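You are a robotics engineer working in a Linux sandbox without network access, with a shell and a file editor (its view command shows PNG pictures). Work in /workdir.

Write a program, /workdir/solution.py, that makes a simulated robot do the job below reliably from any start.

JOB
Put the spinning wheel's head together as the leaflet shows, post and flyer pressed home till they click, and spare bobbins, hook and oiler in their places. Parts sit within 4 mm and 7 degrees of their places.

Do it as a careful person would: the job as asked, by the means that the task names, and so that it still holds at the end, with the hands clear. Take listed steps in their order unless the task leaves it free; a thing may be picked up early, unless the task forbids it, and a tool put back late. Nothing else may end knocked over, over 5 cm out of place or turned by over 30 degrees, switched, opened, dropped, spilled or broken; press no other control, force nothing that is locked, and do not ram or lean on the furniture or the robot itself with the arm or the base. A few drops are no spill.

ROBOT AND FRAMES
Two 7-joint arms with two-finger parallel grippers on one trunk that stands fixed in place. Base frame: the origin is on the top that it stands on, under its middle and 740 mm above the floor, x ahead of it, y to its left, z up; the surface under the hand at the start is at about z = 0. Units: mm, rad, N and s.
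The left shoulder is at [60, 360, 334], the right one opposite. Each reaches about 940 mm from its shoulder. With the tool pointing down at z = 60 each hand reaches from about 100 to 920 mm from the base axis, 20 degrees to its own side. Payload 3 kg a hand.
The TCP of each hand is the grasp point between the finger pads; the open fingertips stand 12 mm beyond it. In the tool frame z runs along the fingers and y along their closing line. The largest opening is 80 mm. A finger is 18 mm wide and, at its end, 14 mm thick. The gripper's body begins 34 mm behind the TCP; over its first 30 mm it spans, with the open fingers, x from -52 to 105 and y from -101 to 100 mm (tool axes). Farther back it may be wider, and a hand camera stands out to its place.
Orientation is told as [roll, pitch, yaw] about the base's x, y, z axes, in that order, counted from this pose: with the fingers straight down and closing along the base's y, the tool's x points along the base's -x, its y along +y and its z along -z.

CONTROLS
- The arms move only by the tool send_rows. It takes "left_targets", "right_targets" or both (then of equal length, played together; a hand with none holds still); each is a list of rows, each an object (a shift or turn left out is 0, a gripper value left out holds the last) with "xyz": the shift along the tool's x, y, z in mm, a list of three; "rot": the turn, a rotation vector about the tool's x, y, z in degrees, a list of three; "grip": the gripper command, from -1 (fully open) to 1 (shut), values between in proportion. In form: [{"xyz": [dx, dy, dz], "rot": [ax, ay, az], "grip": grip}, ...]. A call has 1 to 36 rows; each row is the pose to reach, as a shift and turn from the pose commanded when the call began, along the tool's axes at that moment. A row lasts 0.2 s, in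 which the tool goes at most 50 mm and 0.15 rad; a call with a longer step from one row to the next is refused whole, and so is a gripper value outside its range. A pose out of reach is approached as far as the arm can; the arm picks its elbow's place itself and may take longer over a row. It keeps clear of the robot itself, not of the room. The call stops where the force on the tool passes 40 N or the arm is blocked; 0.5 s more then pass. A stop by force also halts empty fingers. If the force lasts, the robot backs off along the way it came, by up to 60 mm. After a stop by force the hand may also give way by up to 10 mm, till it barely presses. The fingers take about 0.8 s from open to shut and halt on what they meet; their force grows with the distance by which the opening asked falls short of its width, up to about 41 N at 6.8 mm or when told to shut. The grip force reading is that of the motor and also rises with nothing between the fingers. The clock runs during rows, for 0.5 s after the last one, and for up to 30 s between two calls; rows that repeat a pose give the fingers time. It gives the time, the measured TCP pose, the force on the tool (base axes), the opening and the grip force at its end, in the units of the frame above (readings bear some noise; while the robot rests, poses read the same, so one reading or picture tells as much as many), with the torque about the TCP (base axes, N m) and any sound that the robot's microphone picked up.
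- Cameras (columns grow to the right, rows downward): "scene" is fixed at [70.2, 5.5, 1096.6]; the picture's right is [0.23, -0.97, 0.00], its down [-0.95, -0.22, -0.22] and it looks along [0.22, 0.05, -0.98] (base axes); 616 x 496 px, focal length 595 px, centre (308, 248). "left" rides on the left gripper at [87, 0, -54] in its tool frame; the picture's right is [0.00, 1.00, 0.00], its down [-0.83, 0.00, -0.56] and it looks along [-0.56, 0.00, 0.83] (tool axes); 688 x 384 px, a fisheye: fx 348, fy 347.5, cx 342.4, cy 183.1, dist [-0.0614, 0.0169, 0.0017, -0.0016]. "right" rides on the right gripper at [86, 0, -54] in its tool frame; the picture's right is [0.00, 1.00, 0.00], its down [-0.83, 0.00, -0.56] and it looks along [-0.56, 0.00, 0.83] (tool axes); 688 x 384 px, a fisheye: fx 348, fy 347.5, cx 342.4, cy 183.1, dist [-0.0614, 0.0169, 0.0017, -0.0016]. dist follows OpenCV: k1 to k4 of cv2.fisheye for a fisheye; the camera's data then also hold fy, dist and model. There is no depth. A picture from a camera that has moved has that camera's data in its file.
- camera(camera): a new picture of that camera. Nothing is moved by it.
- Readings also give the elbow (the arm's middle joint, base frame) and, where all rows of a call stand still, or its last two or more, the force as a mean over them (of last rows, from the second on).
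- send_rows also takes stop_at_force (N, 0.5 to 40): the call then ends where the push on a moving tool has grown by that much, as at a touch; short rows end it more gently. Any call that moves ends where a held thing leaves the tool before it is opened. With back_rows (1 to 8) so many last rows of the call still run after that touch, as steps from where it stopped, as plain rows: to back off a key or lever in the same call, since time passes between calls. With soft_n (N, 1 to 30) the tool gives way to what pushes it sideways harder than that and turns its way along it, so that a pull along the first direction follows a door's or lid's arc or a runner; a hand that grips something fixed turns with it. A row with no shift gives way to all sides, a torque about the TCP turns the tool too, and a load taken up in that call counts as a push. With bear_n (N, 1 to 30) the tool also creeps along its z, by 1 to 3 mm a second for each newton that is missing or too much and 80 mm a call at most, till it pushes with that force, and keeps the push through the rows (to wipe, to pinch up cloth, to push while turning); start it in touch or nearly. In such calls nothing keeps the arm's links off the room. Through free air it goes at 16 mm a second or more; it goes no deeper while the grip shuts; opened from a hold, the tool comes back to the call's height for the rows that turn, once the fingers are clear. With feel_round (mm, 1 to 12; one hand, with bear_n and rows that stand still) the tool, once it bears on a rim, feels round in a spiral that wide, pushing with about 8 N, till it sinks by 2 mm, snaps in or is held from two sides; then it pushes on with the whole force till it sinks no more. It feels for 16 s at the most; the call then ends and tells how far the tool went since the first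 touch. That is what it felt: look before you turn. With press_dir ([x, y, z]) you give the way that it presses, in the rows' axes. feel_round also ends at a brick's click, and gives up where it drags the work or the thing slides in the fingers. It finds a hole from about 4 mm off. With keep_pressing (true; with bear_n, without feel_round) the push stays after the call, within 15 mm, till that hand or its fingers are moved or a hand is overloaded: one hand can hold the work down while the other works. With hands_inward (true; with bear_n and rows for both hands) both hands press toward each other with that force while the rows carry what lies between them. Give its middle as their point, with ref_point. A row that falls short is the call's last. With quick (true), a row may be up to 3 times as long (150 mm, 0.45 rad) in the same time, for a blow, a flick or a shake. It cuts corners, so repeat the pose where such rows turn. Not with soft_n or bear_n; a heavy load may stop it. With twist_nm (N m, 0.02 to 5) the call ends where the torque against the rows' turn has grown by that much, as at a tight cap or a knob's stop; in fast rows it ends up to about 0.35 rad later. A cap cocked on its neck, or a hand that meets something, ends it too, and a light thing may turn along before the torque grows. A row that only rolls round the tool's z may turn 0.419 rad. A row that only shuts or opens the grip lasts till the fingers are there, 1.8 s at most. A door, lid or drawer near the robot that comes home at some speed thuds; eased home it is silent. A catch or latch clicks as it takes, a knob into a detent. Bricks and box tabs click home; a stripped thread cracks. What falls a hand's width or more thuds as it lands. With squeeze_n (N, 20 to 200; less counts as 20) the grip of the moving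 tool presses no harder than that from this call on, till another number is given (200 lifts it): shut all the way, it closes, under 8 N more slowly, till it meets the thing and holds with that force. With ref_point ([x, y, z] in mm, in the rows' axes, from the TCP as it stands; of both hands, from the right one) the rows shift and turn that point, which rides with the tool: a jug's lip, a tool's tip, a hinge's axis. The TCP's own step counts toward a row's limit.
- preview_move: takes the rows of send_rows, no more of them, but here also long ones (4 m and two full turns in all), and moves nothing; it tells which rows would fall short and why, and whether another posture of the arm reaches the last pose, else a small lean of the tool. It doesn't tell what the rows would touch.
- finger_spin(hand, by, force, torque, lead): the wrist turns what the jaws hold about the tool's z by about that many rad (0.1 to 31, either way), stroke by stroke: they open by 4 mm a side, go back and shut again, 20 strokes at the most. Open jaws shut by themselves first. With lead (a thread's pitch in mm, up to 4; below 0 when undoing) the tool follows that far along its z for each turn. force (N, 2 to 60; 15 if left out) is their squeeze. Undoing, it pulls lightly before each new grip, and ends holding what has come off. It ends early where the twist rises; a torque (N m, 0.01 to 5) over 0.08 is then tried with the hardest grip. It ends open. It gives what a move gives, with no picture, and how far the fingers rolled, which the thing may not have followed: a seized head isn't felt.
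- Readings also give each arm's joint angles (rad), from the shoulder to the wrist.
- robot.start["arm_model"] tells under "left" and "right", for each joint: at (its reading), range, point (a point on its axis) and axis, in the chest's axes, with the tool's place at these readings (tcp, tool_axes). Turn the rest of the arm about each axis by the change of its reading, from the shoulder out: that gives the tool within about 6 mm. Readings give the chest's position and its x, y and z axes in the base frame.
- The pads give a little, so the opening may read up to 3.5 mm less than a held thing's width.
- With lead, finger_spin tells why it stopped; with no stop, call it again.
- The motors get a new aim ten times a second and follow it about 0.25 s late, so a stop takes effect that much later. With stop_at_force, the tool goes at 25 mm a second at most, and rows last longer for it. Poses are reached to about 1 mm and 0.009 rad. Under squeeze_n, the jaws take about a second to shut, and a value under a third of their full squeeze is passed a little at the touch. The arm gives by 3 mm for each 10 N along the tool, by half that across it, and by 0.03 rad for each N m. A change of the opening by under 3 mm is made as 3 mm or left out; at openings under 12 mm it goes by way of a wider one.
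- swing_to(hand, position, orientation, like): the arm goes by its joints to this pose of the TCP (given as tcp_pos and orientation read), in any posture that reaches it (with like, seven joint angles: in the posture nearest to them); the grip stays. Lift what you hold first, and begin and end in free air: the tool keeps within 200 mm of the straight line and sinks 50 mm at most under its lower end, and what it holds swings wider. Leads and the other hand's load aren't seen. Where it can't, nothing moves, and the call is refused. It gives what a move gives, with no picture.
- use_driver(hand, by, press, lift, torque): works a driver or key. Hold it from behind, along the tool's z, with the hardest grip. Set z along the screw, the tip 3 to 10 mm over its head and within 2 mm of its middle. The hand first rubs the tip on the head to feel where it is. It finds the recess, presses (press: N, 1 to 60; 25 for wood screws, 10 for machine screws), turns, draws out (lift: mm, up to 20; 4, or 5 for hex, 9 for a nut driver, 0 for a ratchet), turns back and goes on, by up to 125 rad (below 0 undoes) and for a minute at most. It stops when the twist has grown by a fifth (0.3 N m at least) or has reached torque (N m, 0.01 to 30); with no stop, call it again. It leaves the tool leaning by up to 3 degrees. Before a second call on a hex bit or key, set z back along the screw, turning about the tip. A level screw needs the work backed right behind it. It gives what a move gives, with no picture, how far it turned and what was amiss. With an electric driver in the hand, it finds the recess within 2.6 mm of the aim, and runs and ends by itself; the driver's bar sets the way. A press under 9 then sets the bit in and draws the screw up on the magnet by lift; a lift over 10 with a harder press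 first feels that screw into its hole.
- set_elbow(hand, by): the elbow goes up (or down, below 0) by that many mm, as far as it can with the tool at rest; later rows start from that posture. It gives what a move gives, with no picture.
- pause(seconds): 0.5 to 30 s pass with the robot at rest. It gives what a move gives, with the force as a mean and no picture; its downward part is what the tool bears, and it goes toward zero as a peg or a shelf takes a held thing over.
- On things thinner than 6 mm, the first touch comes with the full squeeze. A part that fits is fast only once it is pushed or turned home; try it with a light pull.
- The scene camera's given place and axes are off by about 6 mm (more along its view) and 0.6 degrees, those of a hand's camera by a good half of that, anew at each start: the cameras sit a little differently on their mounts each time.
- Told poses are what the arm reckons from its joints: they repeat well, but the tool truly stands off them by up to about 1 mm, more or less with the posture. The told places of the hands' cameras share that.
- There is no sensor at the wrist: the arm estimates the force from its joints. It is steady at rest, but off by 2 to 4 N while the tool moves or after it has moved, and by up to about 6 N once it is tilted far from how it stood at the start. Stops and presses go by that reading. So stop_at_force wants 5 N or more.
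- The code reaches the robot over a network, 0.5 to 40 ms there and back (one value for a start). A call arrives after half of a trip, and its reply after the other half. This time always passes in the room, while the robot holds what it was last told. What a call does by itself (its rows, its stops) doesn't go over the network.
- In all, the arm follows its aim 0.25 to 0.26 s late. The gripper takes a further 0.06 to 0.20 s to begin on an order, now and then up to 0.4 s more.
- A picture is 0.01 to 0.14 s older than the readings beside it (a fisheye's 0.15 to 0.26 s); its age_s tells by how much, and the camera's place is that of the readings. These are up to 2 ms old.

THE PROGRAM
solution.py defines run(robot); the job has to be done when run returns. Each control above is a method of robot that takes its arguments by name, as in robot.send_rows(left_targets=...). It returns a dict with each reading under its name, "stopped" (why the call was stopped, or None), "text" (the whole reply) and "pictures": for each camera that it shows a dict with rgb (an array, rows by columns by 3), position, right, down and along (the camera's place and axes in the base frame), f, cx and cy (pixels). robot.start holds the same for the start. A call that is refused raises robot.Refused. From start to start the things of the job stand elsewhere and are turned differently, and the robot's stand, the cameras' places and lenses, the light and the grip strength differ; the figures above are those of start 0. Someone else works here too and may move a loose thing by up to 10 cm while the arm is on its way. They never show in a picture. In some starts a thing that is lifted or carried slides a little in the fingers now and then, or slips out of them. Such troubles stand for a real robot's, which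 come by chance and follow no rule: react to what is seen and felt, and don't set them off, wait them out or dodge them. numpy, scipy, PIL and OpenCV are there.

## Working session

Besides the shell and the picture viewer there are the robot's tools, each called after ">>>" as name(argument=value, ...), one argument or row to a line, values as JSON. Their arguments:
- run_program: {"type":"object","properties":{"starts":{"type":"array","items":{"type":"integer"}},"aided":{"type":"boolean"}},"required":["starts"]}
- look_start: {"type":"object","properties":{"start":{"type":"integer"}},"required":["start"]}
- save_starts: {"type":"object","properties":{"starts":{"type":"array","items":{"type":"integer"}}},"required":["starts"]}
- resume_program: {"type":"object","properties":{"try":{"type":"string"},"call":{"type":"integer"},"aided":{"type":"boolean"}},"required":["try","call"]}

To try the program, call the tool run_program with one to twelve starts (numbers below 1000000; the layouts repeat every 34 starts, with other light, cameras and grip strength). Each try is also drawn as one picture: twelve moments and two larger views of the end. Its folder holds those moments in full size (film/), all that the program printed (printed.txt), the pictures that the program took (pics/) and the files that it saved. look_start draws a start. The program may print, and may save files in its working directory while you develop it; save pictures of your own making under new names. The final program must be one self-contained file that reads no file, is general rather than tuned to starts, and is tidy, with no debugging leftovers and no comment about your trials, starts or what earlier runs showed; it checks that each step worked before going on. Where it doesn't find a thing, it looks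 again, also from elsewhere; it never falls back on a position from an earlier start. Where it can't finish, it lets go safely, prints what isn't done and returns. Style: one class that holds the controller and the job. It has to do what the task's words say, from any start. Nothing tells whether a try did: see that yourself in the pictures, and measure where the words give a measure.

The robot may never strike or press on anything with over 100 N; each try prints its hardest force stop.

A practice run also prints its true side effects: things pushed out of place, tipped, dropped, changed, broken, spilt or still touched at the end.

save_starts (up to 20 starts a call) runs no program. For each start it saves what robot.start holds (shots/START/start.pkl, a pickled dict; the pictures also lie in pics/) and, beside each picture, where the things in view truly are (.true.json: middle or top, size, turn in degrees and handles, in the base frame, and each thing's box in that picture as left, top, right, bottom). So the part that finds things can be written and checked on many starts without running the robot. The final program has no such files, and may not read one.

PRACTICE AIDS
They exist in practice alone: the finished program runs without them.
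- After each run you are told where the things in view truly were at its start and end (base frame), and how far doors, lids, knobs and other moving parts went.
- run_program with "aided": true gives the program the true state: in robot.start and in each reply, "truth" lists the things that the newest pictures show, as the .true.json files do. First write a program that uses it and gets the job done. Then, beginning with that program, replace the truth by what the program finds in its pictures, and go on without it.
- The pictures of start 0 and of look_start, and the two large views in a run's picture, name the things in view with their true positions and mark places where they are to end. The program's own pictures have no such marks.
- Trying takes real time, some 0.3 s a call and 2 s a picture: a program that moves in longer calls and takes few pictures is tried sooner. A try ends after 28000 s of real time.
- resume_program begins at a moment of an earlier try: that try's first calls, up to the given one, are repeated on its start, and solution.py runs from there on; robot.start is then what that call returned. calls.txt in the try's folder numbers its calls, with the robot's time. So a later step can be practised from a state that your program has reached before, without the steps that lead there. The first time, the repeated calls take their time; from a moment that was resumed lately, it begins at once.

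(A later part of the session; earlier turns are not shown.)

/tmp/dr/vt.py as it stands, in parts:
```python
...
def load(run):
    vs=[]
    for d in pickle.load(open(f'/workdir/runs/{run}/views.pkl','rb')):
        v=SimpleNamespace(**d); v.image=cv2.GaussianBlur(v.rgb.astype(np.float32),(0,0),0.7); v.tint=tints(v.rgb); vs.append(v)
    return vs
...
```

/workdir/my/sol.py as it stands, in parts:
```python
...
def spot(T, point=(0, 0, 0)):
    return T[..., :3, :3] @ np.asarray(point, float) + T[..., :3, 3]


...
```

View /workdir/runs/027_start109/film.png

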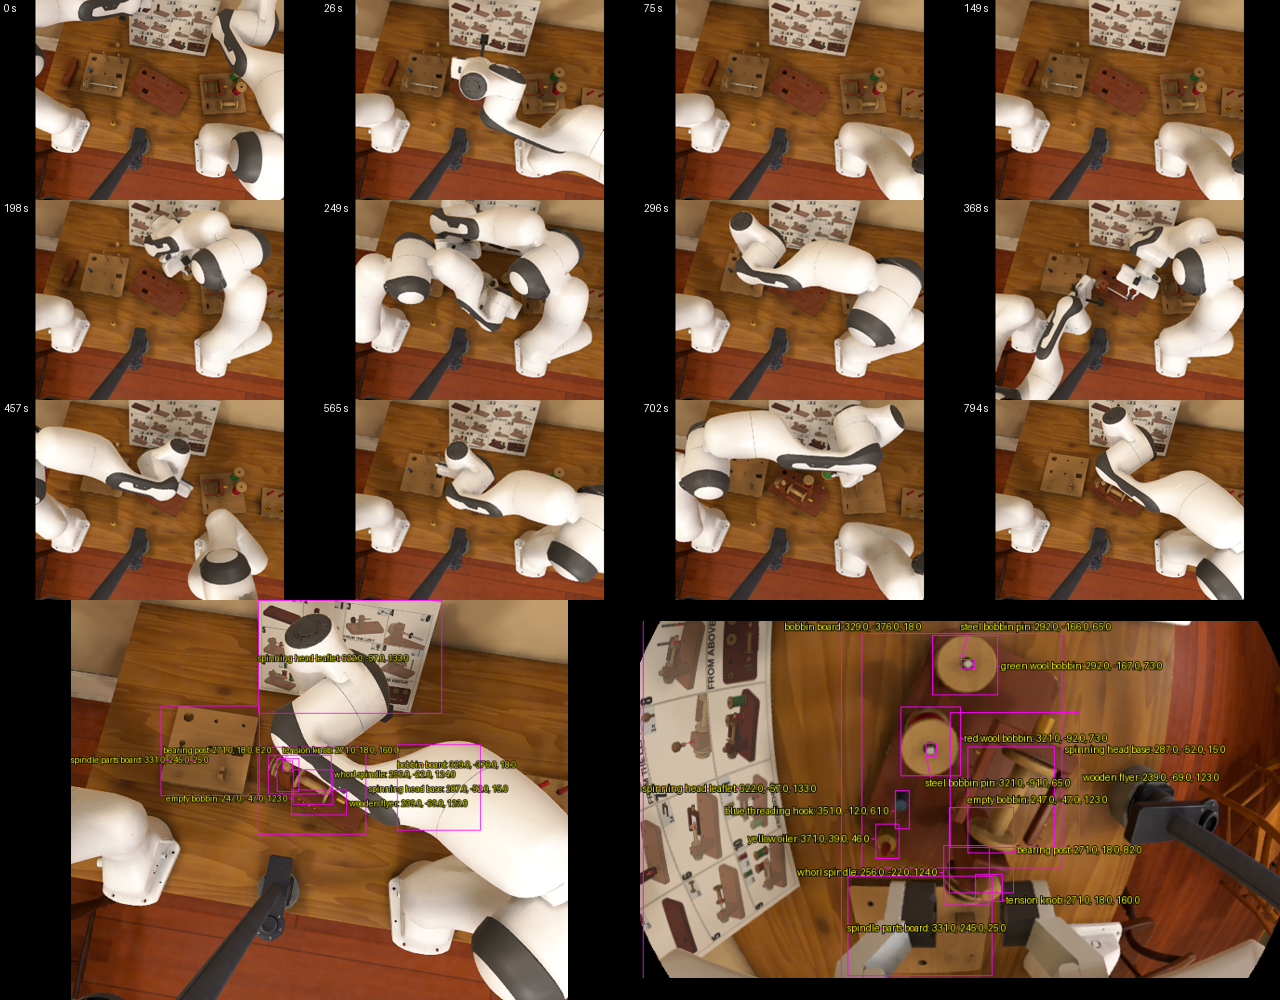

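```bash
cd /workdir; ls runs/027_start109 runs/027_start109/film; cat runs/027_start109/log.txt | cut -c1-200 | sed -n 1,140p
```

```text
runs/027_start109:
calls.txt
film
film.png
log.txt
pics
printed.txt
solution.py
views.pkl

runs/027_start109/film:
00_0s.png
01_26s.png
02_75s.png
03_149s.png
04_198s.png
05_249s.png
06_296s.png
07_368s.png
08_457s.png
09_565s.png
10_702s.png
11_794s.png
   29 #17 v7  find base 8 0.31  (283.5 -52.1 -0.0) err(-4.5 -0.1 -0.0) tilt 0 dyaw -0.1 0.21 2s
   29 #17 v7  find spindle board 8 0.36  (324.6 245.2 -0.0)  0.16 0.15 0.14 5s
   29 #17 v7  find bobbin board 8 0.38  (328.0 -376.2 -0.0) err(-1.0 -0.2 -0.0) tilt 0 dyaw -0.0  8s
   29 #17 v7  fit base (2.7 -0.1 -0.0 -0.0 0.0 -0.0) sup 0.74 n 3462 err(-1.8 -0.3 -0.0) tilt 0 dyaw -0.1
   29 #17 v7  fit spindle board (6.1 -1.2 -0.0 0.0 0.0 0.1) sup 0.83 n 3700 
   29 #17 v7  fit bobbin board (-1.2 -0.8 0.0 -0.0 0.0 -0.3) sup 0.73 n 2958 err(-2.3 -1.0 -0.0) tilt 0 dyaw -0.4
   29 #17 v7  fit red bobbin (-1.5 -1.0 0.0 -0.0 -0.0 -0.0) sup 0.71 n 1097 err(-2.3 -0.8 -0.5) tilt 0
   29 #17 v7  fit green bobbin (-1.2 -1.3 0.0 0.0 -0.0 -0.0) sup 0.66 n 948 err(-1.9 -1.3 -0.5) tilt 0
   29 #17 v7  find post 8 0.50  (363.5 418.7 18.0) err(-0.5 -0.2 -0.0) tilt 90 0.32 0.27 0.24 18s
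   29 #17 v7  find knob 8 0.43  (505.0 208.2 18.0) err(-1.0 -1.8 0.0) tilt 0 0.19 0.18 0.18 9s
   29 #17 v7  find oiler 8 0.27  (80.0 144.1 0.0) err(-2.0 1.1 0.0) tilt 0  8s
   85 #32 v13  fit base (0.4 0.3 0.0 -0.0 0.0 0.1) sup 0.76 n 8591 err(-1.4 0.1 0.0) tilt 0 dyaw 0.0
   85 #32 v13  fit spindle board (0.2 0.3 -0.0 0.0 0.0 -0.0) sup 0.80 n 6109 err(-0.0 -0.7 -0.0) tilt 0 dyaw -0.2
   85 #32 v13  fit bobbin board (0.6 0.4 0.0 0.0 -0.0 0.0) sup 0.74 n 5108 err(-1.7 -0.5 -0.0) tilt 0 dyaw -0.4
   85 #32 v13  fit red bobbin (0.1 -0.3 0.0 -0.0 -0.0 -0.0) sup 0.64 n 1494 err(-2.4 -1.0 -0.5) tilt 0
   85 #32 v13  fit green bobbin (0.6 1.0 0.0 -0.0 -0.0 0.0) sup 0.65 n 1385 err(-1.6 -0.3 -0.5) tilt 0
   85 #32 v13  LOCATE post
   85 #32 v13   find post 14 0.46  (363.7 418.2 18.0) err(-0.3 -0.6 0.0) tilt 90 0.31 0.27 0.26 22s
  117 #35 v14   find post 1 0.59  (364.4 418.5 18.0) err(0.4 -0.4 0.0) tilt 90 0.50 0.21 0.21 2s
  117 #35 v14  LOCATE knob
  117 #35 v14   find knob 14 0.47  (505.0 207.9 18.0) err(-1.0 -2.1 -0.0) tilt 0 0.20 0.18 0.17 12s
  135 #38 v15   find knob 1 0.69  (506.0 210.2 18.0) err(-0.0 0.2 -0.0) tilt 0 0.60 0.28 0.26 0s
  135 #38 v15  LOCATE oiler
  135 #38 v15   find oiler 14 0.28  (81.1 143.4 -0.0) err(-0.9 0.4 -0.0) tilt 0  11s
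  159 #44 v16   find oiler 1 0.60  (79.4 144.2 -0.0) err(-2.6 1.2 -0.0) tilt 0 0.52 0s
  159 #44 v16  SEE_TO post
  159 #44 v16   MAKE_WAY post
  159 #44 v16    DETOUR spindle (364.4 418.5 18.0)
  159 #44 v16    TAKE spindle right hold 5 False (0.0 0.0 45.0) (0.9 0.0 -0.5) 8 64
  185 #48 v17    refit spindle board True (-0.1 0.6 0.1) sup 0.71 n 3396* (-0.1 0.6 0.1) sup 0.71 n 3396 err(-0.2 -0.0 0.3) tilt 0 dyaw -0.1
  185 #48 v17    fit spindle (0.1 -0.0 -0.1 -0.1 0.0 -0.1) sup 0.57 n 1329 err(-0.7 0.4 0.3) tilt 90
  190 #52 v17    took w 7.0 (-0.7 0.0 -0.4 0.0 0.0 0.0)
  190 #52 v17    SET_DOWN right (380.0 -180.0 24.0)
  202 #58 v17     let go spindle F (-0.6 1.7 3.1) w 7.0 rel (101.7 172.9 164.0)
  204 #61 v18     fit spindle (-0.8 -0.6 0.1 -0.4 0.2 0.0) sup 0.64 n 1362 err(-0.6 0.8 0.1) tilt 0
  204 #61 v18   TAKE post left hold 19 False (5.8 0.0 63.6) (-1.0 0.0 -0.3) 40 0.0
  213 #65 v19   fit post (-0.0 1.1 0.4 -0.0 0.4 0.0) sup 0.61 n 743 err(0.3 0.7 0.8) tilt 90
  218 #69 v19   took w 39.8 (0.0 0.0 -0.2 0.0 0.0 0.0)
  218 #69 v19   PUT left
  235 #79 v19    OBSERVE
  241 #83 v21    aim post True W grip (0.3 1.1 -0.3 -0.1 -0.6 -0.1) sup 0.56 n 1517 base 0 (2.2 -0.6 0.0) sup 0.79 n 131 err(0.3 -0.9 -1.2) tilt 1 err(0.7 -0.5 0.0) tilt 0 dyaw -0.0
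  251 #85 v21    enter 1 True F (0.5 5.3 1.4)
  253 #86 v21    PRESS_HOME left (0.0 -0.0 -1.0)
  255 #89 v21        ! None snap F (0.8 10.8 17.0) (0.8 2.1 0.9)
  256 #90 v21    let go post F (1.7 4.9 0.3) w 39.8 rel (0.6 -0.4 -1.6)
  259 #93 v22   refit base True (-0.0 -0.3 -0.1) sup 0.53 n 1317* (-0.0 -0.4 -0.1) sup 0.55 n 1318 err(0.7 -0.8 -0.1) tilt 0 dyaw -0.1
  259 #93 v22   fit post (-0.2 -0.2 -0.4 -0.2 0.2 -0.0) sup 0.60 n 686 err(1.0 -0.4 -0.0) tilt 0
  259 #93 v22   in_place post True
  259 #93 v22  SEE_TO spindle
  259 #93 v22   TAKE spindle right hold 16 False (0.0 0.0 75.0) (-1.0 0.0 -0.0) 8 94
  286 #104 v23   fit spindle (0.3 1.0 0.4 0.4 -0.0 -0.0) sup 0.78 n 570 err(-0.4 1.4 0.4) tilt 0
  291 #108 v23   took w 7.0 (-0.4 0.0 0.0 0.0 0.0 0.0)
  291 #108 v23   PUT right
  297 #112 v23    OBSERVE
  302 #116 v25    aim spindle True W grip (-1.3 0.4 0.0 -0.0 -0.3 0.2) sup 0.80 n 1030 base 0 (-3.1 0.9 -0.1) sup 0.67 n 165 err(-1.5 1.5 -0.0) tilt 90 err(-2.2 0.1 -0.2) tilt 0 dyaw -0.0
  308 #120 v27    refit base True (0.4 -0.2 0.0) sup 0.61 n 910* (0.7 -0.2 0.0) sup 0.66 n 909 err(-1.8 -0.1 -0.0) tilt 0 dyaw 0.0
  308 #120 v27    enter 1 True F (0.8 0.7 0.8)
  312 #121 v27    let go spindle F (1.1 1.0 -2.2) w 7.0 rel (0.2 -0.3 -94.8)
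  314 #124 v28   refit base True (-0.8 0.1 -0.0) sup 0.58 n 1571* (-0.9 0.1 -0.0) sup 0.58 n 1571 err(-1.6 0.0 -0.3) tilt 0 dyaw 0.0
  314 #124 v28   fit spindle (0.4 0.1 -0.2 0.1 0.2 -0.0) sup 0.49 n 397 err(-1.1 0.2 1.0) tilt 89
  314 #124 v28   in_place spindle True
  314 #124 v28   BACK_SPINDLE
  329 #132 v28  SEE_TO washer
  329 #132 v28   TAKE washer right hold 4 False (18.5 0.0 0.0) (-1.0 -0.0 -0.0) 5 35
  337 #136 v29   refit bobbin board True (1.5 1.2 0.2) sup 0.64 n 2349* (1.5 1.4 0.3) sup 0.64 n 2336 err(-0.2 0.7 0.1) tilt 0 dyaw -0.1
  337 #136 v29   fit washer (-0.3 0.0 0.0 -0.2 -0.1 0.0) sup 0.84 n 167 err(-0.5 0.7 0.1) tilt 90
  343 #140 v29   took w 4.7 (0.3 0.0 0.4 0.0 0.0 0.0)
  343 #140 v29   PUT right
  346 #141 v29    BACK_SPINDLE
  362 #152 v31    refit base True (0.3 -0.0 0.1) sup 0.41 n 3056 (1.5 0.6 0.0) sup 0.57 n 3021* err(-0.1 0.7 -0.4) tilt 0 dyaw 0.1
  362 #152 v31    aim washer True  grip (-0.4 0.6 -0.1 -0.2 -0.1 -0.5) sup 0.93 n 265 base 0 (1.5 1.1 0.0) sup 0.54 n 426 err(-1.6 0.8 0.5) tilt 90 err(-0.2 1.3 -0.3) tilt 0 dyaw 0.2
  370 #156 v33    refit base True (-0.0 -0.6 -0.1) sup 0.55 n 3369* (0.2 -0.8 0.1) sup 0.54 n 3363 err(-0.2 0.7 -0.1) tilt 0 dyaw 0.1
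  370 #156 v33    enter 1 True F (1.3 2.7 0.1)
  376 #158 v33    let go washer F (0.1 2.2 -0.6) w 4.7 rel (0.8 0.5 33.3)
  379 #161 v34   refit base True (-0.1 -0.0 0.4) sup 0.57 n 2047* (-0.1 0.0 0.5) sup 0.58 n 2051 err(-0.3 0.6 -0.0) tilt 0 dyaw 0.5
  379 #161 v34   fit washer (0.1 0.1 -1.6 0.3 0.1 0.0) sup 0.95 n 186 err(-0.6 1.3 1.9) tilt 90
  379 #161 v34   in_place washer True
  379 #161 v34  SEE_TO empty bobbin
  379 #161 v34   TAKE empty bobbin left hold 17 False (25.0 0.0 39.0) (-1.0 -0.0 -0.0) 7.2 0.0
  401 #170 v35   refit bobbin board True (-0.1 -1.9 -0.3) sup 0.65 n 2867* (-0.1 -2.0 -0.4) sup 0.67 n 2870 err(-0.4 -1.2 0.5) tilt 0 dyaw -0.4
  401 #170 v35   fit empty bobbin (-0.2 -0.1 0.1 -0.2 -0.1 0.1) sup 0.74 n 686 err(-0.8 -0.8 0.4) tilt 90
  406 #174 v35   took w 6.5 (-0.8 0.0 1.1 0.0 0.0 0.0)
  406 #174 v35   PUT left
  414 #177 v35    BACK_SPINDLE
  427 #185 v37    aim empty bobbin True  grip (-0.5 1.0 -0.1 0.2 -0.3 -0.3) sup 0.81 n 801 base 0 (0.8 -0.6 0.1) sup 0.72 n 253 err(0.4 0.6 0.0) tilt 90 err(0.6 -0.1 0.1) tilt 0 dyaw 0.4
  434 #189 v39    refit base True (-0.3 0.4 -0.2) sup 0.55 n 2075* (-0.4 0.3 -0.2) sup 0.63 n 2074 err(0.3 0.3 -0.1) tilt 0 dyaw 0.2
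  434 #189 v39    enter 1 True F (0.1 1.6 -1.1)
  442 #191 v39    let go empty bobbin F (-0.5 1.0 0.5) w 6.5 rel (-0.4 -0.9 0.3)
  444 #194 v40   refit base True (-0.4 -0.6 0.0) sup 0.61 n 2422* (-0.5 -0.7 0.0) sup 0.61 n 2421 err(-0.1 -0.3 0.1) tilt 0 dyaw 0.2
  444 #194 v40   fit empty bobbin (0.7 0.0 0.3 0.2 -0.1 -0.0) sup 0.68 n 698 err(-0.5 0.4 2.4) tilt 89
  444 #194 v40   in_place empty bobbin True
  444 #194 v40  SEE_TO flyer
  444 #194 v40   TAKE flyer left hold 12 False (3.9 0.0 32.3) (-1.0 0.0 0.2) 16 0.0
  466 #202 v41   refit bobbin board True (-0.7 0.6 0.0) sup 0.47 n 2764 (-1.0 1.3 -0.0) sup 0.57 n 2788* err(-1.3 0.1 -0.3) tilt 0 dyaw -0.4
  466 #202 v41   fit flyer (0.2 0.3 -0.0 0.1 -0.1 0.1) sup 0.55 n 531 err(-1.5 0.3 -0.3) tilt 90
  471 #206 v41   took w 14.8 (0.6 0.0 0.3 0.0 0.0 0.0)
  471 #206 v41   PUT left
  476 #208 v41    BACK_SPINDLE
  488 #215 v43    aim flyer True  grip (-1.5 1.2 0.4 -0.5 0.6 0.1) sup 0.72 n 264 base 0 (-1.1 0.7 0.1) sup 0.60 n 196 err(-0.7 1.2 -1.7) tilt 90 err(-1.3 0.4 0.1) tilt 0 dyaw 0.3
  497 #218 v43    enter 1 False F (-1.4 2.3 0.9)
  497 #220 v45    aim flyer True  grip (-0.5 0.1 0.1 0.2 -0.6 -0.1) sup 0.76 n 261 base 0 (0.4 0.0 0.1) sup 0.52 n 214 err(-0.0 1.7 -0.7) tilt 90 err(-1.0 0.4 0.2) tilt 0 dyaw 0.3
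  504 #222 v45       ! stopped in row 8 (left hand): the force on the tool changed by as much as was asked; the commanded pose now lies on the row's line, as far along as th  F (-0.5 1.8 0.5) (1.1 1.0
  504 #224 v47    refit base True (-0.3 -0.1 0.1) sup 0.56 n 3293* (0.0 0.8 0.2) sup 0.52 n 3277 err(-1.3 0.3 0.0) tilt 0 dyaw 0.4
  504 #224 v47    enter 1 True F (-0.5 1.8 0.5)
  506 #225 v47    PRESS_HOME left (0.4 0.9 -0.0) right
  515 #235 v47        ! None snap F (-6.4 -10.0 0.2) (6.3 14.4 0.2)
  517 #237 v47    let go flyer F (-1.1 5.1 -1.2) w 14.8 rel (-0.5 0.6 -2.2)
  520 #240 v48   refit base True (0.3 -0.5 -0.0) sup 0.43 n 1425* (0.4 -0.6 0.1) sup 0.43 n 1427 err(-1.0 -0.2 -0.1) tilt 0 dyaw 0.4
  520 #240 v48   fit flyer (-0.0 0.2 1.0 -0.2 -0.3 0.0) sup 0.42 n 535 err(-1.8 -0.1 2.8) tilt 91
  520 #240 v48   in_place flyer True
  520 #240 v48  SEE_TO knob
  520 #240 v48   TAKE knob right hold 0 False (0.0 0.0 16.0) (0.0 0.0 -1.0) 22 0.0
  556 #253 v49   fit knob (-2.5 1.1 -0.0 -0.0 -0.1 0.0) sup 0.62 n 287 err(-2.5 1.3 -0.0) tilt 0
  561 #257 v49   took w 21.1 (0.6 0.0 -0.2 0.0 0.0 0.0)
  561 #257 v49   PUT right
  565 #260 v50    aim knob True  grip (-0.4 0.4 0.2 0.0 -1.2 0.0) sup 0.60 n 417 base 0 (-0.2 1.0 -0.1) sup 0.62 n 300 err(-0.9 0.5 0.0) tilt 0 err(-1.3 0.7 -0.2) tilt 0 dyaw 0.3
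  571 #262 v50    enter 1 True F (0.4 0.2 1.5)
  572 #263 v50       ! stopped in row 4 (right hand): the force on the tool changed by as much as was asked; the commanded pose now lies on the row's line, as far along as t  F (-1.1 3.0 -0.1) (0.8 -0
  572 #263 v50    let go knob F (0.8 -0.7 3.4) w 21.1 rel (-0.3 1.0 0.2)
  574 #266 v51   refit base True (0.1 -0.3 -0.2) sup 0.44 n 3630* (0.1 -0.4 -0.3) sup 0.45 n 3634 err(-1.1 0.3 -0.1) tilt 0 dyaw 0.1
  574 #266 v51   fit knob (0.2 -0.1 0.1 0.1 0.0 0.0) sup 0.66 n 256 err(-1.4 0.6 0.0) tilt 0
  574 #266 v51   in_place knob True
  574 #266 v51  SEE_TO inner pin
  574 #266 v51   TAKE inner pin right hold 1 False (0.0 0.0 48.0) (-0.3 0.0 -1.0) 8 0.0
  584 #269 v52   refit spindle board True (-0.9 1.1 0.0) sup 0.82 n 1550* (-0.9 1.1 0.0) sup 0.83 n 1549 err(-2.0 1.0 0.1) tilt 0 dyaw -0.0
  584 #269 v52   fit inner pin (-0.2 0.1 -0.0 -0.0 -0.1 -0.0) sup 0.69 n 279 err(-1.7 1.0 0.1) tilt 0
  589 #273 v52   took w 7.3 (-0.1 0.0 -0.2 0.0 0.0 0.0)
  589 #273 v52   PUT right
  593 #276 v53    aim inner pin True  grip (-0.1 0.7 0.2 0.1 0.4 0.0) sup 0.64 n 383 base 0 (1.2 -0.0 0.1) sup 0.77 n 189 err(-1.8 0.3 -0.1) tilt 0 err(-0.0 0.2 0.0) tilt 0 dyaw 0.2
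  598 #278 v53    enter 1 True F (-0.1 0.2 0.5)
  600 #279 v53       ! stopped in row 6 (right hand): the force on the tool changed by as much as was asked; the commanded pose now lies on the row's line, as far along as t  F (-1.3 2.8 0.0) (-0.3 -0
  600 #279 v53    let go inner pin F (-0.3 -0.4 1.6) w 7.3 rel (-1.4 -0.4 -0.3)
  602 #282 v54   refit base True (-0.4 0.2 0.0) sup 0.51 n 3225* (-0.1 0.1 0.2) sup 0.48 n 3237 err(-0.4 0.4 -0.1) tilt 0 dyaw 0.3
  602 #282 v54   fit inner pin (-0.1 0.0 0.5 0.1 -0.2 -0.0) sup 0.55 n 262 err(-1.1 0.2 0.4) tilt 0
  602 #282 v54   in_place inner pin True
  602 #282 v54  SEE_TO outer pin
  602 #282 v54   TAKE outer pin left hold 1 False (0.0 0.0 48.0) (-0.3 0.0 -1.0) 8 0.0
  621 #287 v55   refit spindle board True (2.2 -1.3 0.2) sup 0.83 n 1066* (2.3 -1.4 0.1) sup 0.83 n 1066 err(0.2 -0.3 0.1) tilt 0 dyaw 0.1
  621 #287 v55   fit outer pin (0.2 -0.2 -0.0 -0.1 0.1 -0.0) sup 0.75 n 280 err(1.1 -0.3 0.1) tilt 0
  626 #291 v55   took w 7.3 (-0.8 0.0 -0.4 0.0 0.0 0.0)
```

View /workdir/my/leaf.png

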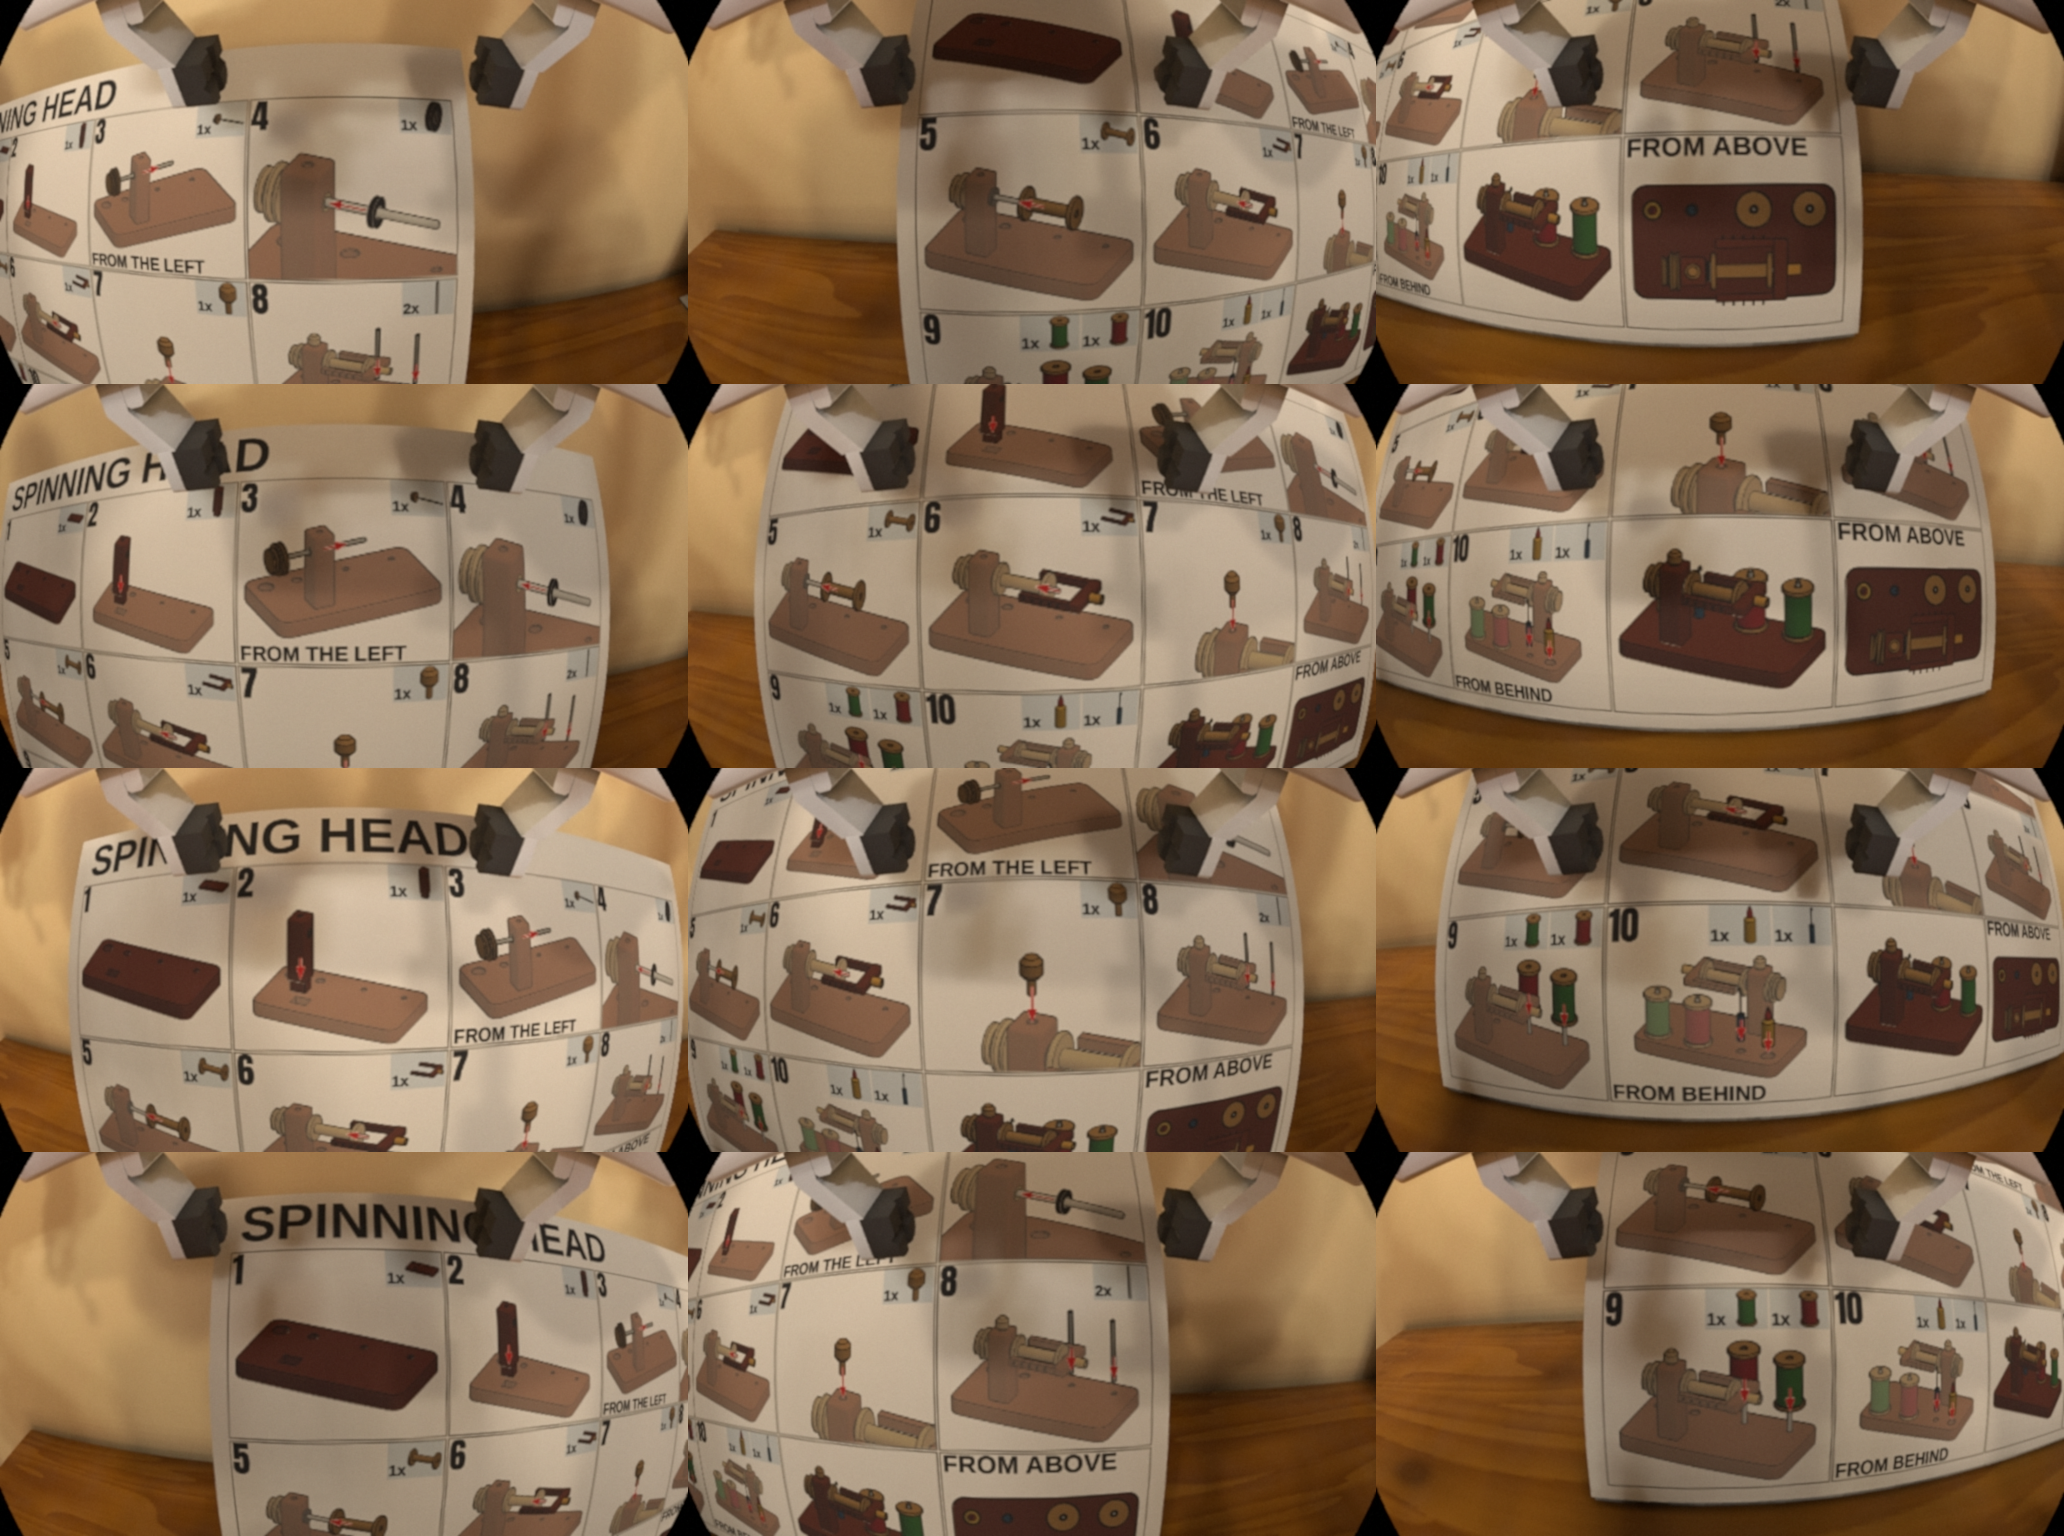

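```bash
cd /workdir; cat runs/027_start123/log.txt | cut -c1-200; cat my/sv.py; cat my/vt.py; cat my/devjob.py
```

```text
   32 #18 v7  find base 8 0.41  (230.3 102.6 0.0) err(1.3 -2.4 0.0) tilt 0 dyaw -0.3 0.28 2s
   32 #18 v7  find spindle board 8 0.47  (315.5 329.6 -0.0) err(0.5 -1.4 -0.0) tilt 0 dyaw -0.4 0.19 0.16 0.15 5s
   32 #18 v7  find bobbin board 8 0.29  (297.7 -267.1 0.0) err(-1.3 0.9 0.0) tilt 0 dyaw 0.3  8s
   32 #18 v7  fit base (-0.7 2.0 -0.0 -0.0 -0.0 -0.1) sup 0.81 n 3322 err(0.6 -0.4 -0.0) tilt 0 dyaw -0.3
   32 #18 v7  fit spindle board (-0.0 1.1 0.0 -0.0 0.0 0.0) sup 0.87 n 3556 err(0.5 -0.3 -0.0) tilt 0 dyaw -0.4
   32 #18 v7  fit bobbin board (1.9 -0.7 -0.0 -0.0 0.0 -0.0) sup 0.75 n 3136 err(0.6 0.2 0.0) tilt 0 dyaw 0.3
   32 #18 v7  fit red bobbin (2.1 -0.6 0.0 -0.0 -0.0 -0.0) sup 0.75 n 1414 err(1.0 0.6 -0.5) tilt 0
   32 #18 v7  fit green bobbin (1.7 -0.5 0.0 0.0 -0.0 -0.0) sup 0.69 n 1393 err(1.0 0.7 -0.5) tilt 0
   32 #18 v7  find post 8 0.16 raised (348.1 175.0 48.6) err(83.6 -314.9 30.4) tilt 90 0.16 0.15 0.14 19s
   32 #18 v7  find knob 8 0.41  (451.8 81.7 18.0) err(0.8 -0.3 0.0) tilt 0 0.23 0.20 0.20 10s
   32 #18 v7  find oiler 8  7s
   91 #33 v13  fit base (0.0 0.1 -0.0 -0.0 -0.0 0.0) sup 0.81 n 6868 err(0.7 -0.3 -0.0) tilt 0 dyaw -0.3
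   91 #33 v13  fit spindle board (0.1 0.0 0.0 0.0 0.0 -0.1) sup 0.88 n 4943 err(0.6 -0.3 -0.0) tilt 0 dyaw -0.4
   91 #33 v13  fit bobbin board (0.0 -0.1 -0.0 -0.0 0.0 0.0) sup 0.74 n 4399 err(0.6 0.1 0.0) tilt 0 dyaw 0.3
   91 #33 v13  fit red bobbin (-0.0 0.0 0.0 -0.0 -0.0 -0.0) sup 0.73 n 1897 err(0.8 0.5 -0.5) tilt 0
   91 #33 v13  fit green bobbin (-0.1 -0.1 0.0 0.0 -0.0 0.0) sup 0.70 n 1867 err(1.0 0.4 -0.5) tilt 0
   91 #33 v13  LOCATE post
   91 #33 v13   find post 14 0.16  (13.1 487.0 23.0) err(-198.9 -2.0 57.5) tilt 90 0.15 0.15 0.14 23s
  123 #35 v14   find post 15 0.16  (13.1 487.0 23.0) err(-198.9 -2.0 57.5) tilt 90 0.15 0.15 0.14 23s
  151 #37 v15   find post 16 0.16  (16.7 489.7 23.0) err(-195.3 0.7 57.5) tilt 90 0.14 0.14 0.13 24s
  180 #40 v16   find post 1  1s
  207 #55 v24   find post 25 0.14  (10.2 630.8 20.0) err(-149.4 144.2 2.0) tilt 90 0.13 0.13 0.13 34s
  239 #57 v25   find post 1 0.35  (8.6 628.9 20.0) err(-150.9 139.7 2.0) tilt 90 0.24 0.22 0.20 2s
  239 #57 v25  LOCATE knob
  239 #57 v25   find knob 14 0.41  (451.1 82.4 18.0) err(0.1 0.4 0.0) tilt 0 0.22 0.21 0.20 14s
  258 #59 v26   find knob 1 0.65  (452.0 84.2 18.0) err(1.0 2.2 0.0) tilt 0 0.57 0.25 0.24 0s
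  258 #59 v26  LOCATE oiler
  258 #59 v26   find oiler 14  12s
  283 #66 v27   find oiler 15  15s
  305 #68 v28   find oiler 16  12s
  348 #84 v36   find oiler 24  19s
  397 #99 v44   find oiler 32  26s
  397 #99 v44  >>> Stopped: the oiler is not to be found.
  397 #99 v44  LAY_ASIDE left
  397 #99 v44  LAY_ASIDE right
  429 #102 v44  >>> Not done: post, spindle, washer, empty bobbin, flyer, knob, inner pin, outer pin, red bobbin, green bobbin, oiler, hook.
"""sv.py run idx,idx [cols] : views with model overlays as believed at the time"""
from vt import *
run=sys.argv[1]; vs=load(run); idx=[int(i) for i in sys.argv[2].split(',')] if len(sys.argv)>2 else range(len(vs))
j=job(int(run.split('start')[1])); ims=[]
print([(i,v.camera[0],v.tag,round(v.clock)) for i,v in enumerate(vs)] if len(vs)<30 else len(vs))
for i in [i for i in idx if i<len(vs)]:
    v=vs[i]; j.at=dict(v.at); j.mount=v.mount
    im=np.clip(v.rgb*1.35,0,255).astype(np.uint8).copy()
    if len(sys.argv)<5:
        P=dict(j.at); P.update({l:v.tools[h]@g for h,(w,l,g) in v.holds.items() if l})
        for n,T in P.items():
            if 'board' in n or n=='leaflet': continue
            l=j.traced(v,j.eye(v),MODELS[n],T,pack(j.bodies(v,[n])),4)
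            for p in l.pixels.round().astype(int): im[p[1],p[0]]=(0,255,255)
    im=np.ascontiguousarray(im[::-1,::-1] if v.lens is not None else im); cv2.putText(im,'%d %s'%(i,v.camera),(5,15),0,.5,(255,255,255),1); ims.append(im)
tile(ims,int(sys.argv[3]) if len(sys.argv)>3 else 2,'v.png')
"""offline vision test helpers"""
import sys; sys.path.insert(0,'/workdir/my')
from sol import *
import sol, pickle, time
from lib import tile, rmat
np.set_printoptions(precision=3,suppress=True,linewidth=200)
def view_of(l):
    v=read_picture(l['pic']); v.camera=l['hand']; st=l['st']; v.tools={}
    for h in HANDS:
        T=shift(*st[h+'_tcp_pos']); T[:3,:3]=rmat(st[h+'_orientation']); v.tools[h]=T
    if v.camera in HANDS: v.tools[v.camera]=v.told@inverse(CAMERA_MOUNT)
    v.widths={h:st[h+'_gripper_width'] for h in HANDS}; v.rgb=l['pic']['rgb']
    return v
def item(name,T,sigma=(5,5,0,0,0,.05),hand=None,only=None,model=None,axes=None):
    return SimpleNamespace(name=name,model=model or MODELS[name],pose=T,hand=hand,only=only,sigma=np.array(sigma,float),axes=shift(*T[:3,3]) if axes is None else axes)
def overlay(job,views,idx,scale=2,crop=None,pad=15,only=None):
    ims=[]
    for v in idx:
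        im=cv2.resize(np.clip(views[v].rgb*1.25,0,255).astype(np.uint8),None,fx=scale,fy=scale,interpolation=cv2.INTER_CUBIC); allp=[]
        for vv,i,line,miss,clear,slope in job.dbg:
            if vv!=v or (only is not None and i not in only): continue
            allp.append(line.pixels)
            for p,m,c in list(zip(line.pixels,miss,clear))[::2]:
                q=((p+.5)*scale).astype(int)
                im[q[1]-(scale>2):q[1]+1,q[0]-(scale>2):q[0]+1]=(0,255,0) if abs(m)<1 and c>.3 else (0,200,255)
        if crop and allp:
            p=np.vstack(allp); a=np.maximum(p.min(0)-pad,0)*scale; b=(p.max(0)+pad)*scale
            im=im[int(a[1]):int(b[1]),int(a[0]):int(b[0])]
        ims.append(im[::-1,::-1] if views[v].lens is not None else im)
    return ims
def chains(job,i):
    acc={}
    for vv,ii,line,miss,clear,slope in job.dbg:
        if ii!=i: continue
        mm=miss/np.linalg.norm(slope,axis=1)
        for r in np.unique(line.run):
            k=(line.run==r)&(clear>.4)&(line.weight>.9)
            if k.sum()>5: acc.setdefault(tuple(np.round(line.points[line.run==r][:,2].mean(keepdims=True)).astype(int))+(int(r),),[]).append(np.median(mm[k]))
    print({(int(k[0]),k[1]):'%.2f(%d)'%(np.median(v),len(v)) for k,v in sorted(acc.items())})
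def load(run):
    vs=[]
    for d in pickle.load(open(f'/workdir/runs/{run}/views.pkl','rb')):
        v=SimpleNamespace(**d); v.image=cv2.GaussianBlur(v.rgb.astype(np.float32),(0,0),0.7); v.tint=tints(v.rgb); vs.append(v)
    return vs
def job(n):
    from fake import Fake, layout
    f=Fake(n%34); j=Job(f); f.job=j; j.at=layout(n%34); return j
"""dev subclass: truth-based world, logging"""
import sys; sys.path.insert(0,'/workdir/my')
from sol import *
import sol, pickle, time, json
np.set_printoptions(precision=2,suppress=True,linewidth=200)
ON_SB={'spindle':shift(1,-67.5,47)@ALONG_X@shift(z=-61.3),'hook':shift(-75,2.5,6),'inner pin':shift(0,77.5,65),'outer pin':shift(75,77.5,65)}
ON_BB={'washer':shift(-85,-66.7,25)@ALONG_X,'empty bobbin':shift(12.5,-65.5,45.7)@ALONG_X,'red bobbin':shift(70,2.6,62.5),'green bobbin':shift(70,77.6,62.5),'flyer':shift(-16.8,27.3,38)@ALONG_X}
def world_of(things,leaf=None):
    th={t['name']:t for t in things}; W={}
    def P(t,z=0): return shift(t['centre'][0],t['centre'][1],z)@turn(Z,t['yaw'])
    if 'spinning head base' in th: W['base']=P(th['spinning head base'])
    if 'spinning head leaflet' in th and leaf is not None: leaf+=easel(P(th['spinning head leaflet'])@shift(y=-96.5)@turn(Z,90),420)
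    if 'spindle parts board' in th: W['spindle board']=P(th['spindle parts board'])
    elif 'blue threading hook' in th: W['spindle board']=P(th['blue threading hook'])@shift(75,-2)
    if 'bobbin board' in th: W['bobbin board']=P(th['bobbin board'])
    elif 'red wool bobbin' in th: W['bobbin board']=P(th['red wool bobbin'])@shift(-70,-9)
    for b,on in (('spindle board',ON_SB),('bobbin board',ON_BB)):
        if b in W: W.update({n:W[b]@T for n,T in on.items()})
    if 'bearing post' in th:
        t=th['bearing post']; W['post']=P(t,18)@turn(Z,180)@ALONG_X@shift(z=-50.5) if t['tilt'] else P(t,24)
    if 'tension knob' in th:
        t=th['tension knob']; W['knob']=P(t,11)@ALONG_X@shift(z=-2) if t['tilt'] else P(t,18)
    if 'yellow oiler' in th: W['oiler']=P(th['yellow oiler'])
    return W
def layout(n,leaf=None):
    th=[]
    for c in ['scene','left','right']: th+=json.load(open(f'/workdir/shots/{n}/pics/000_{c}.true.json'))['things']
    return world_of(th,leaf)
class Timed:
    def __init__(s,r): s.truths=[]; s.r=r; s.t={}; s.start=r.start; s.Refused=r.Refused
    def __getattr__(s,n):
        def f(**k):
            t=time.time()
            try:
                r=getattr(s.r,n)(**k)
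                if n=='camera' and 'truth' in r: s.truths.append(r['truth'])
                return r
            finally: a=s.t.setdefault(n,[0,0]); a[0]+=1; a[1]+=time.time()-t
        return f
class Dev(Job):
    def __init__(s,robot):
        s.views=[]; s.t0=time.time(); s.tag=''
        super().__init__(Timed(robot))
    def snap(s,camera):
        v=super().snap(camera); v.tag=s.tag; v.at=dict(s.at); v.clock=s.reply['clock']; v.mount=dict(s.mount); s.views.append(v); return v
    def swing(s,arm,joints,halvings=2):
        if halvings==1 and not getattr(s,'told',None) is s.goal:
            s.told=s.goal; o=s.other(arm); way=np.linspace(arm.joints,s.goal,7)
            print('REFUSED',arm.hand,arm.joints.tolist(),np.round(s.goal,3).tolist(),o.joints.tolist(),ball_gaps(*s.hull(arm,link_poses(arm,way)),*s.hull(o,link_poses(o,o.joints))).round(),s.arm_gaps(arm,link_poses(arm,way),s.obstacles()).round())
        if halvings==2: s.goal=joints
        if halvings==0: print('  refused half')
        super().swing(arm,joints,halvings)
    def save(s):
        print('real',round(time.time()-s.t0),'cpu',round(time.process_time()),{k:(v[0],round(v[1])) for k,v in s.robot.t.items()})
        pickle.dump([{k:x for k,x in vars(v).items() if k not in('image','tint')} for v in s.views],open('views.pkl','wb'))
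```

```bash
cd /workdir/my; export OMP_NUM_THREADS=1 OPENBLAS_NUM_THREADS=1; python3 sv.py 027_start123 0,1,2,3,7,12 2 raw; python3 - <<'Q'
from vt import *
vs=load('027_start123')
for i in (8,14,30):
    print(i,[(s.stuff,spot(s.pose).round(),s.half.round()) for s in vs[i].keep_out])
Q
```

```text
47
8 [('paper', array([578.,  13., 127.]), array([ 15., 221., 150.])), ('paper', array([617.,  17.,  35.]), array([ 80., 221.,  35.])), ('paper', array([632.,  19.,  95.]), array([ 35., 221.,  95.])), ('paper', array([ 581., -820.,  127.]), array([ 15., 185., 150.])), ('paper', array([ 620., -820.,   35.]), array([ 80., 185.,  35.])), ('paper', array([ 635., -820.,   95.]), array([ 35., 185.,  95.])), ('other', array([214., 509.,  52.]), array([59., 82., 52.])), ('other', array([ 318., -858.,   52.]), array([113., 109.,  52.])), ('other', array([ 330., -620.,   52.]), array([135.,  85.,  52.]))]
14 [('paper', array([578.,  13., 127.]), array([ 15., 221., 150.])), ('paper', array([617.,  17.,  35.]), array([ 80., 221.,  35.])), ('paper', array([632.,  18.,  95.]), array([ 35., 221.,  95.])), ('paper', array([ 581., -820.,  127.]), array([ 15., 185., 150.])), ('paper', array([ 620., -820.,   35.]), array([ 80., 185.,  35.])), ('paper', array([ 635., -820.,   95.]), array([ 35., 185.,  95.])), ('other', array([215., 515.,  52.]), array([80., 60., 52.])), ('other', array([ 320., -735.,   52.]), array([250., 105.,  52.]))]
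30 [('paper', array([578.,  13., 127.]), array([ 15., 221., 150.])), ('paper', array([617.,  17.,  35.]), array([ 80., 221.,  35.])), ('paper', array([632.,  18.,  95.]), array([ 35., 221.,  95.])), ('paper', array([ 581., -820.,  127.]), array([ 15., 185., 150.])), ('paper', array([ 620., -820.,   35.]), array([ 80., 185.,  35.])), ('paper', array([ 635., -820.,   95.]), array([ 35., 185.,  95.])), ('other', array([215., 515.,  52.]), array([80., 60., 52.])), ('other', array([ 320., -735.,   52.]), array([250., 105.,  52.]))]
```

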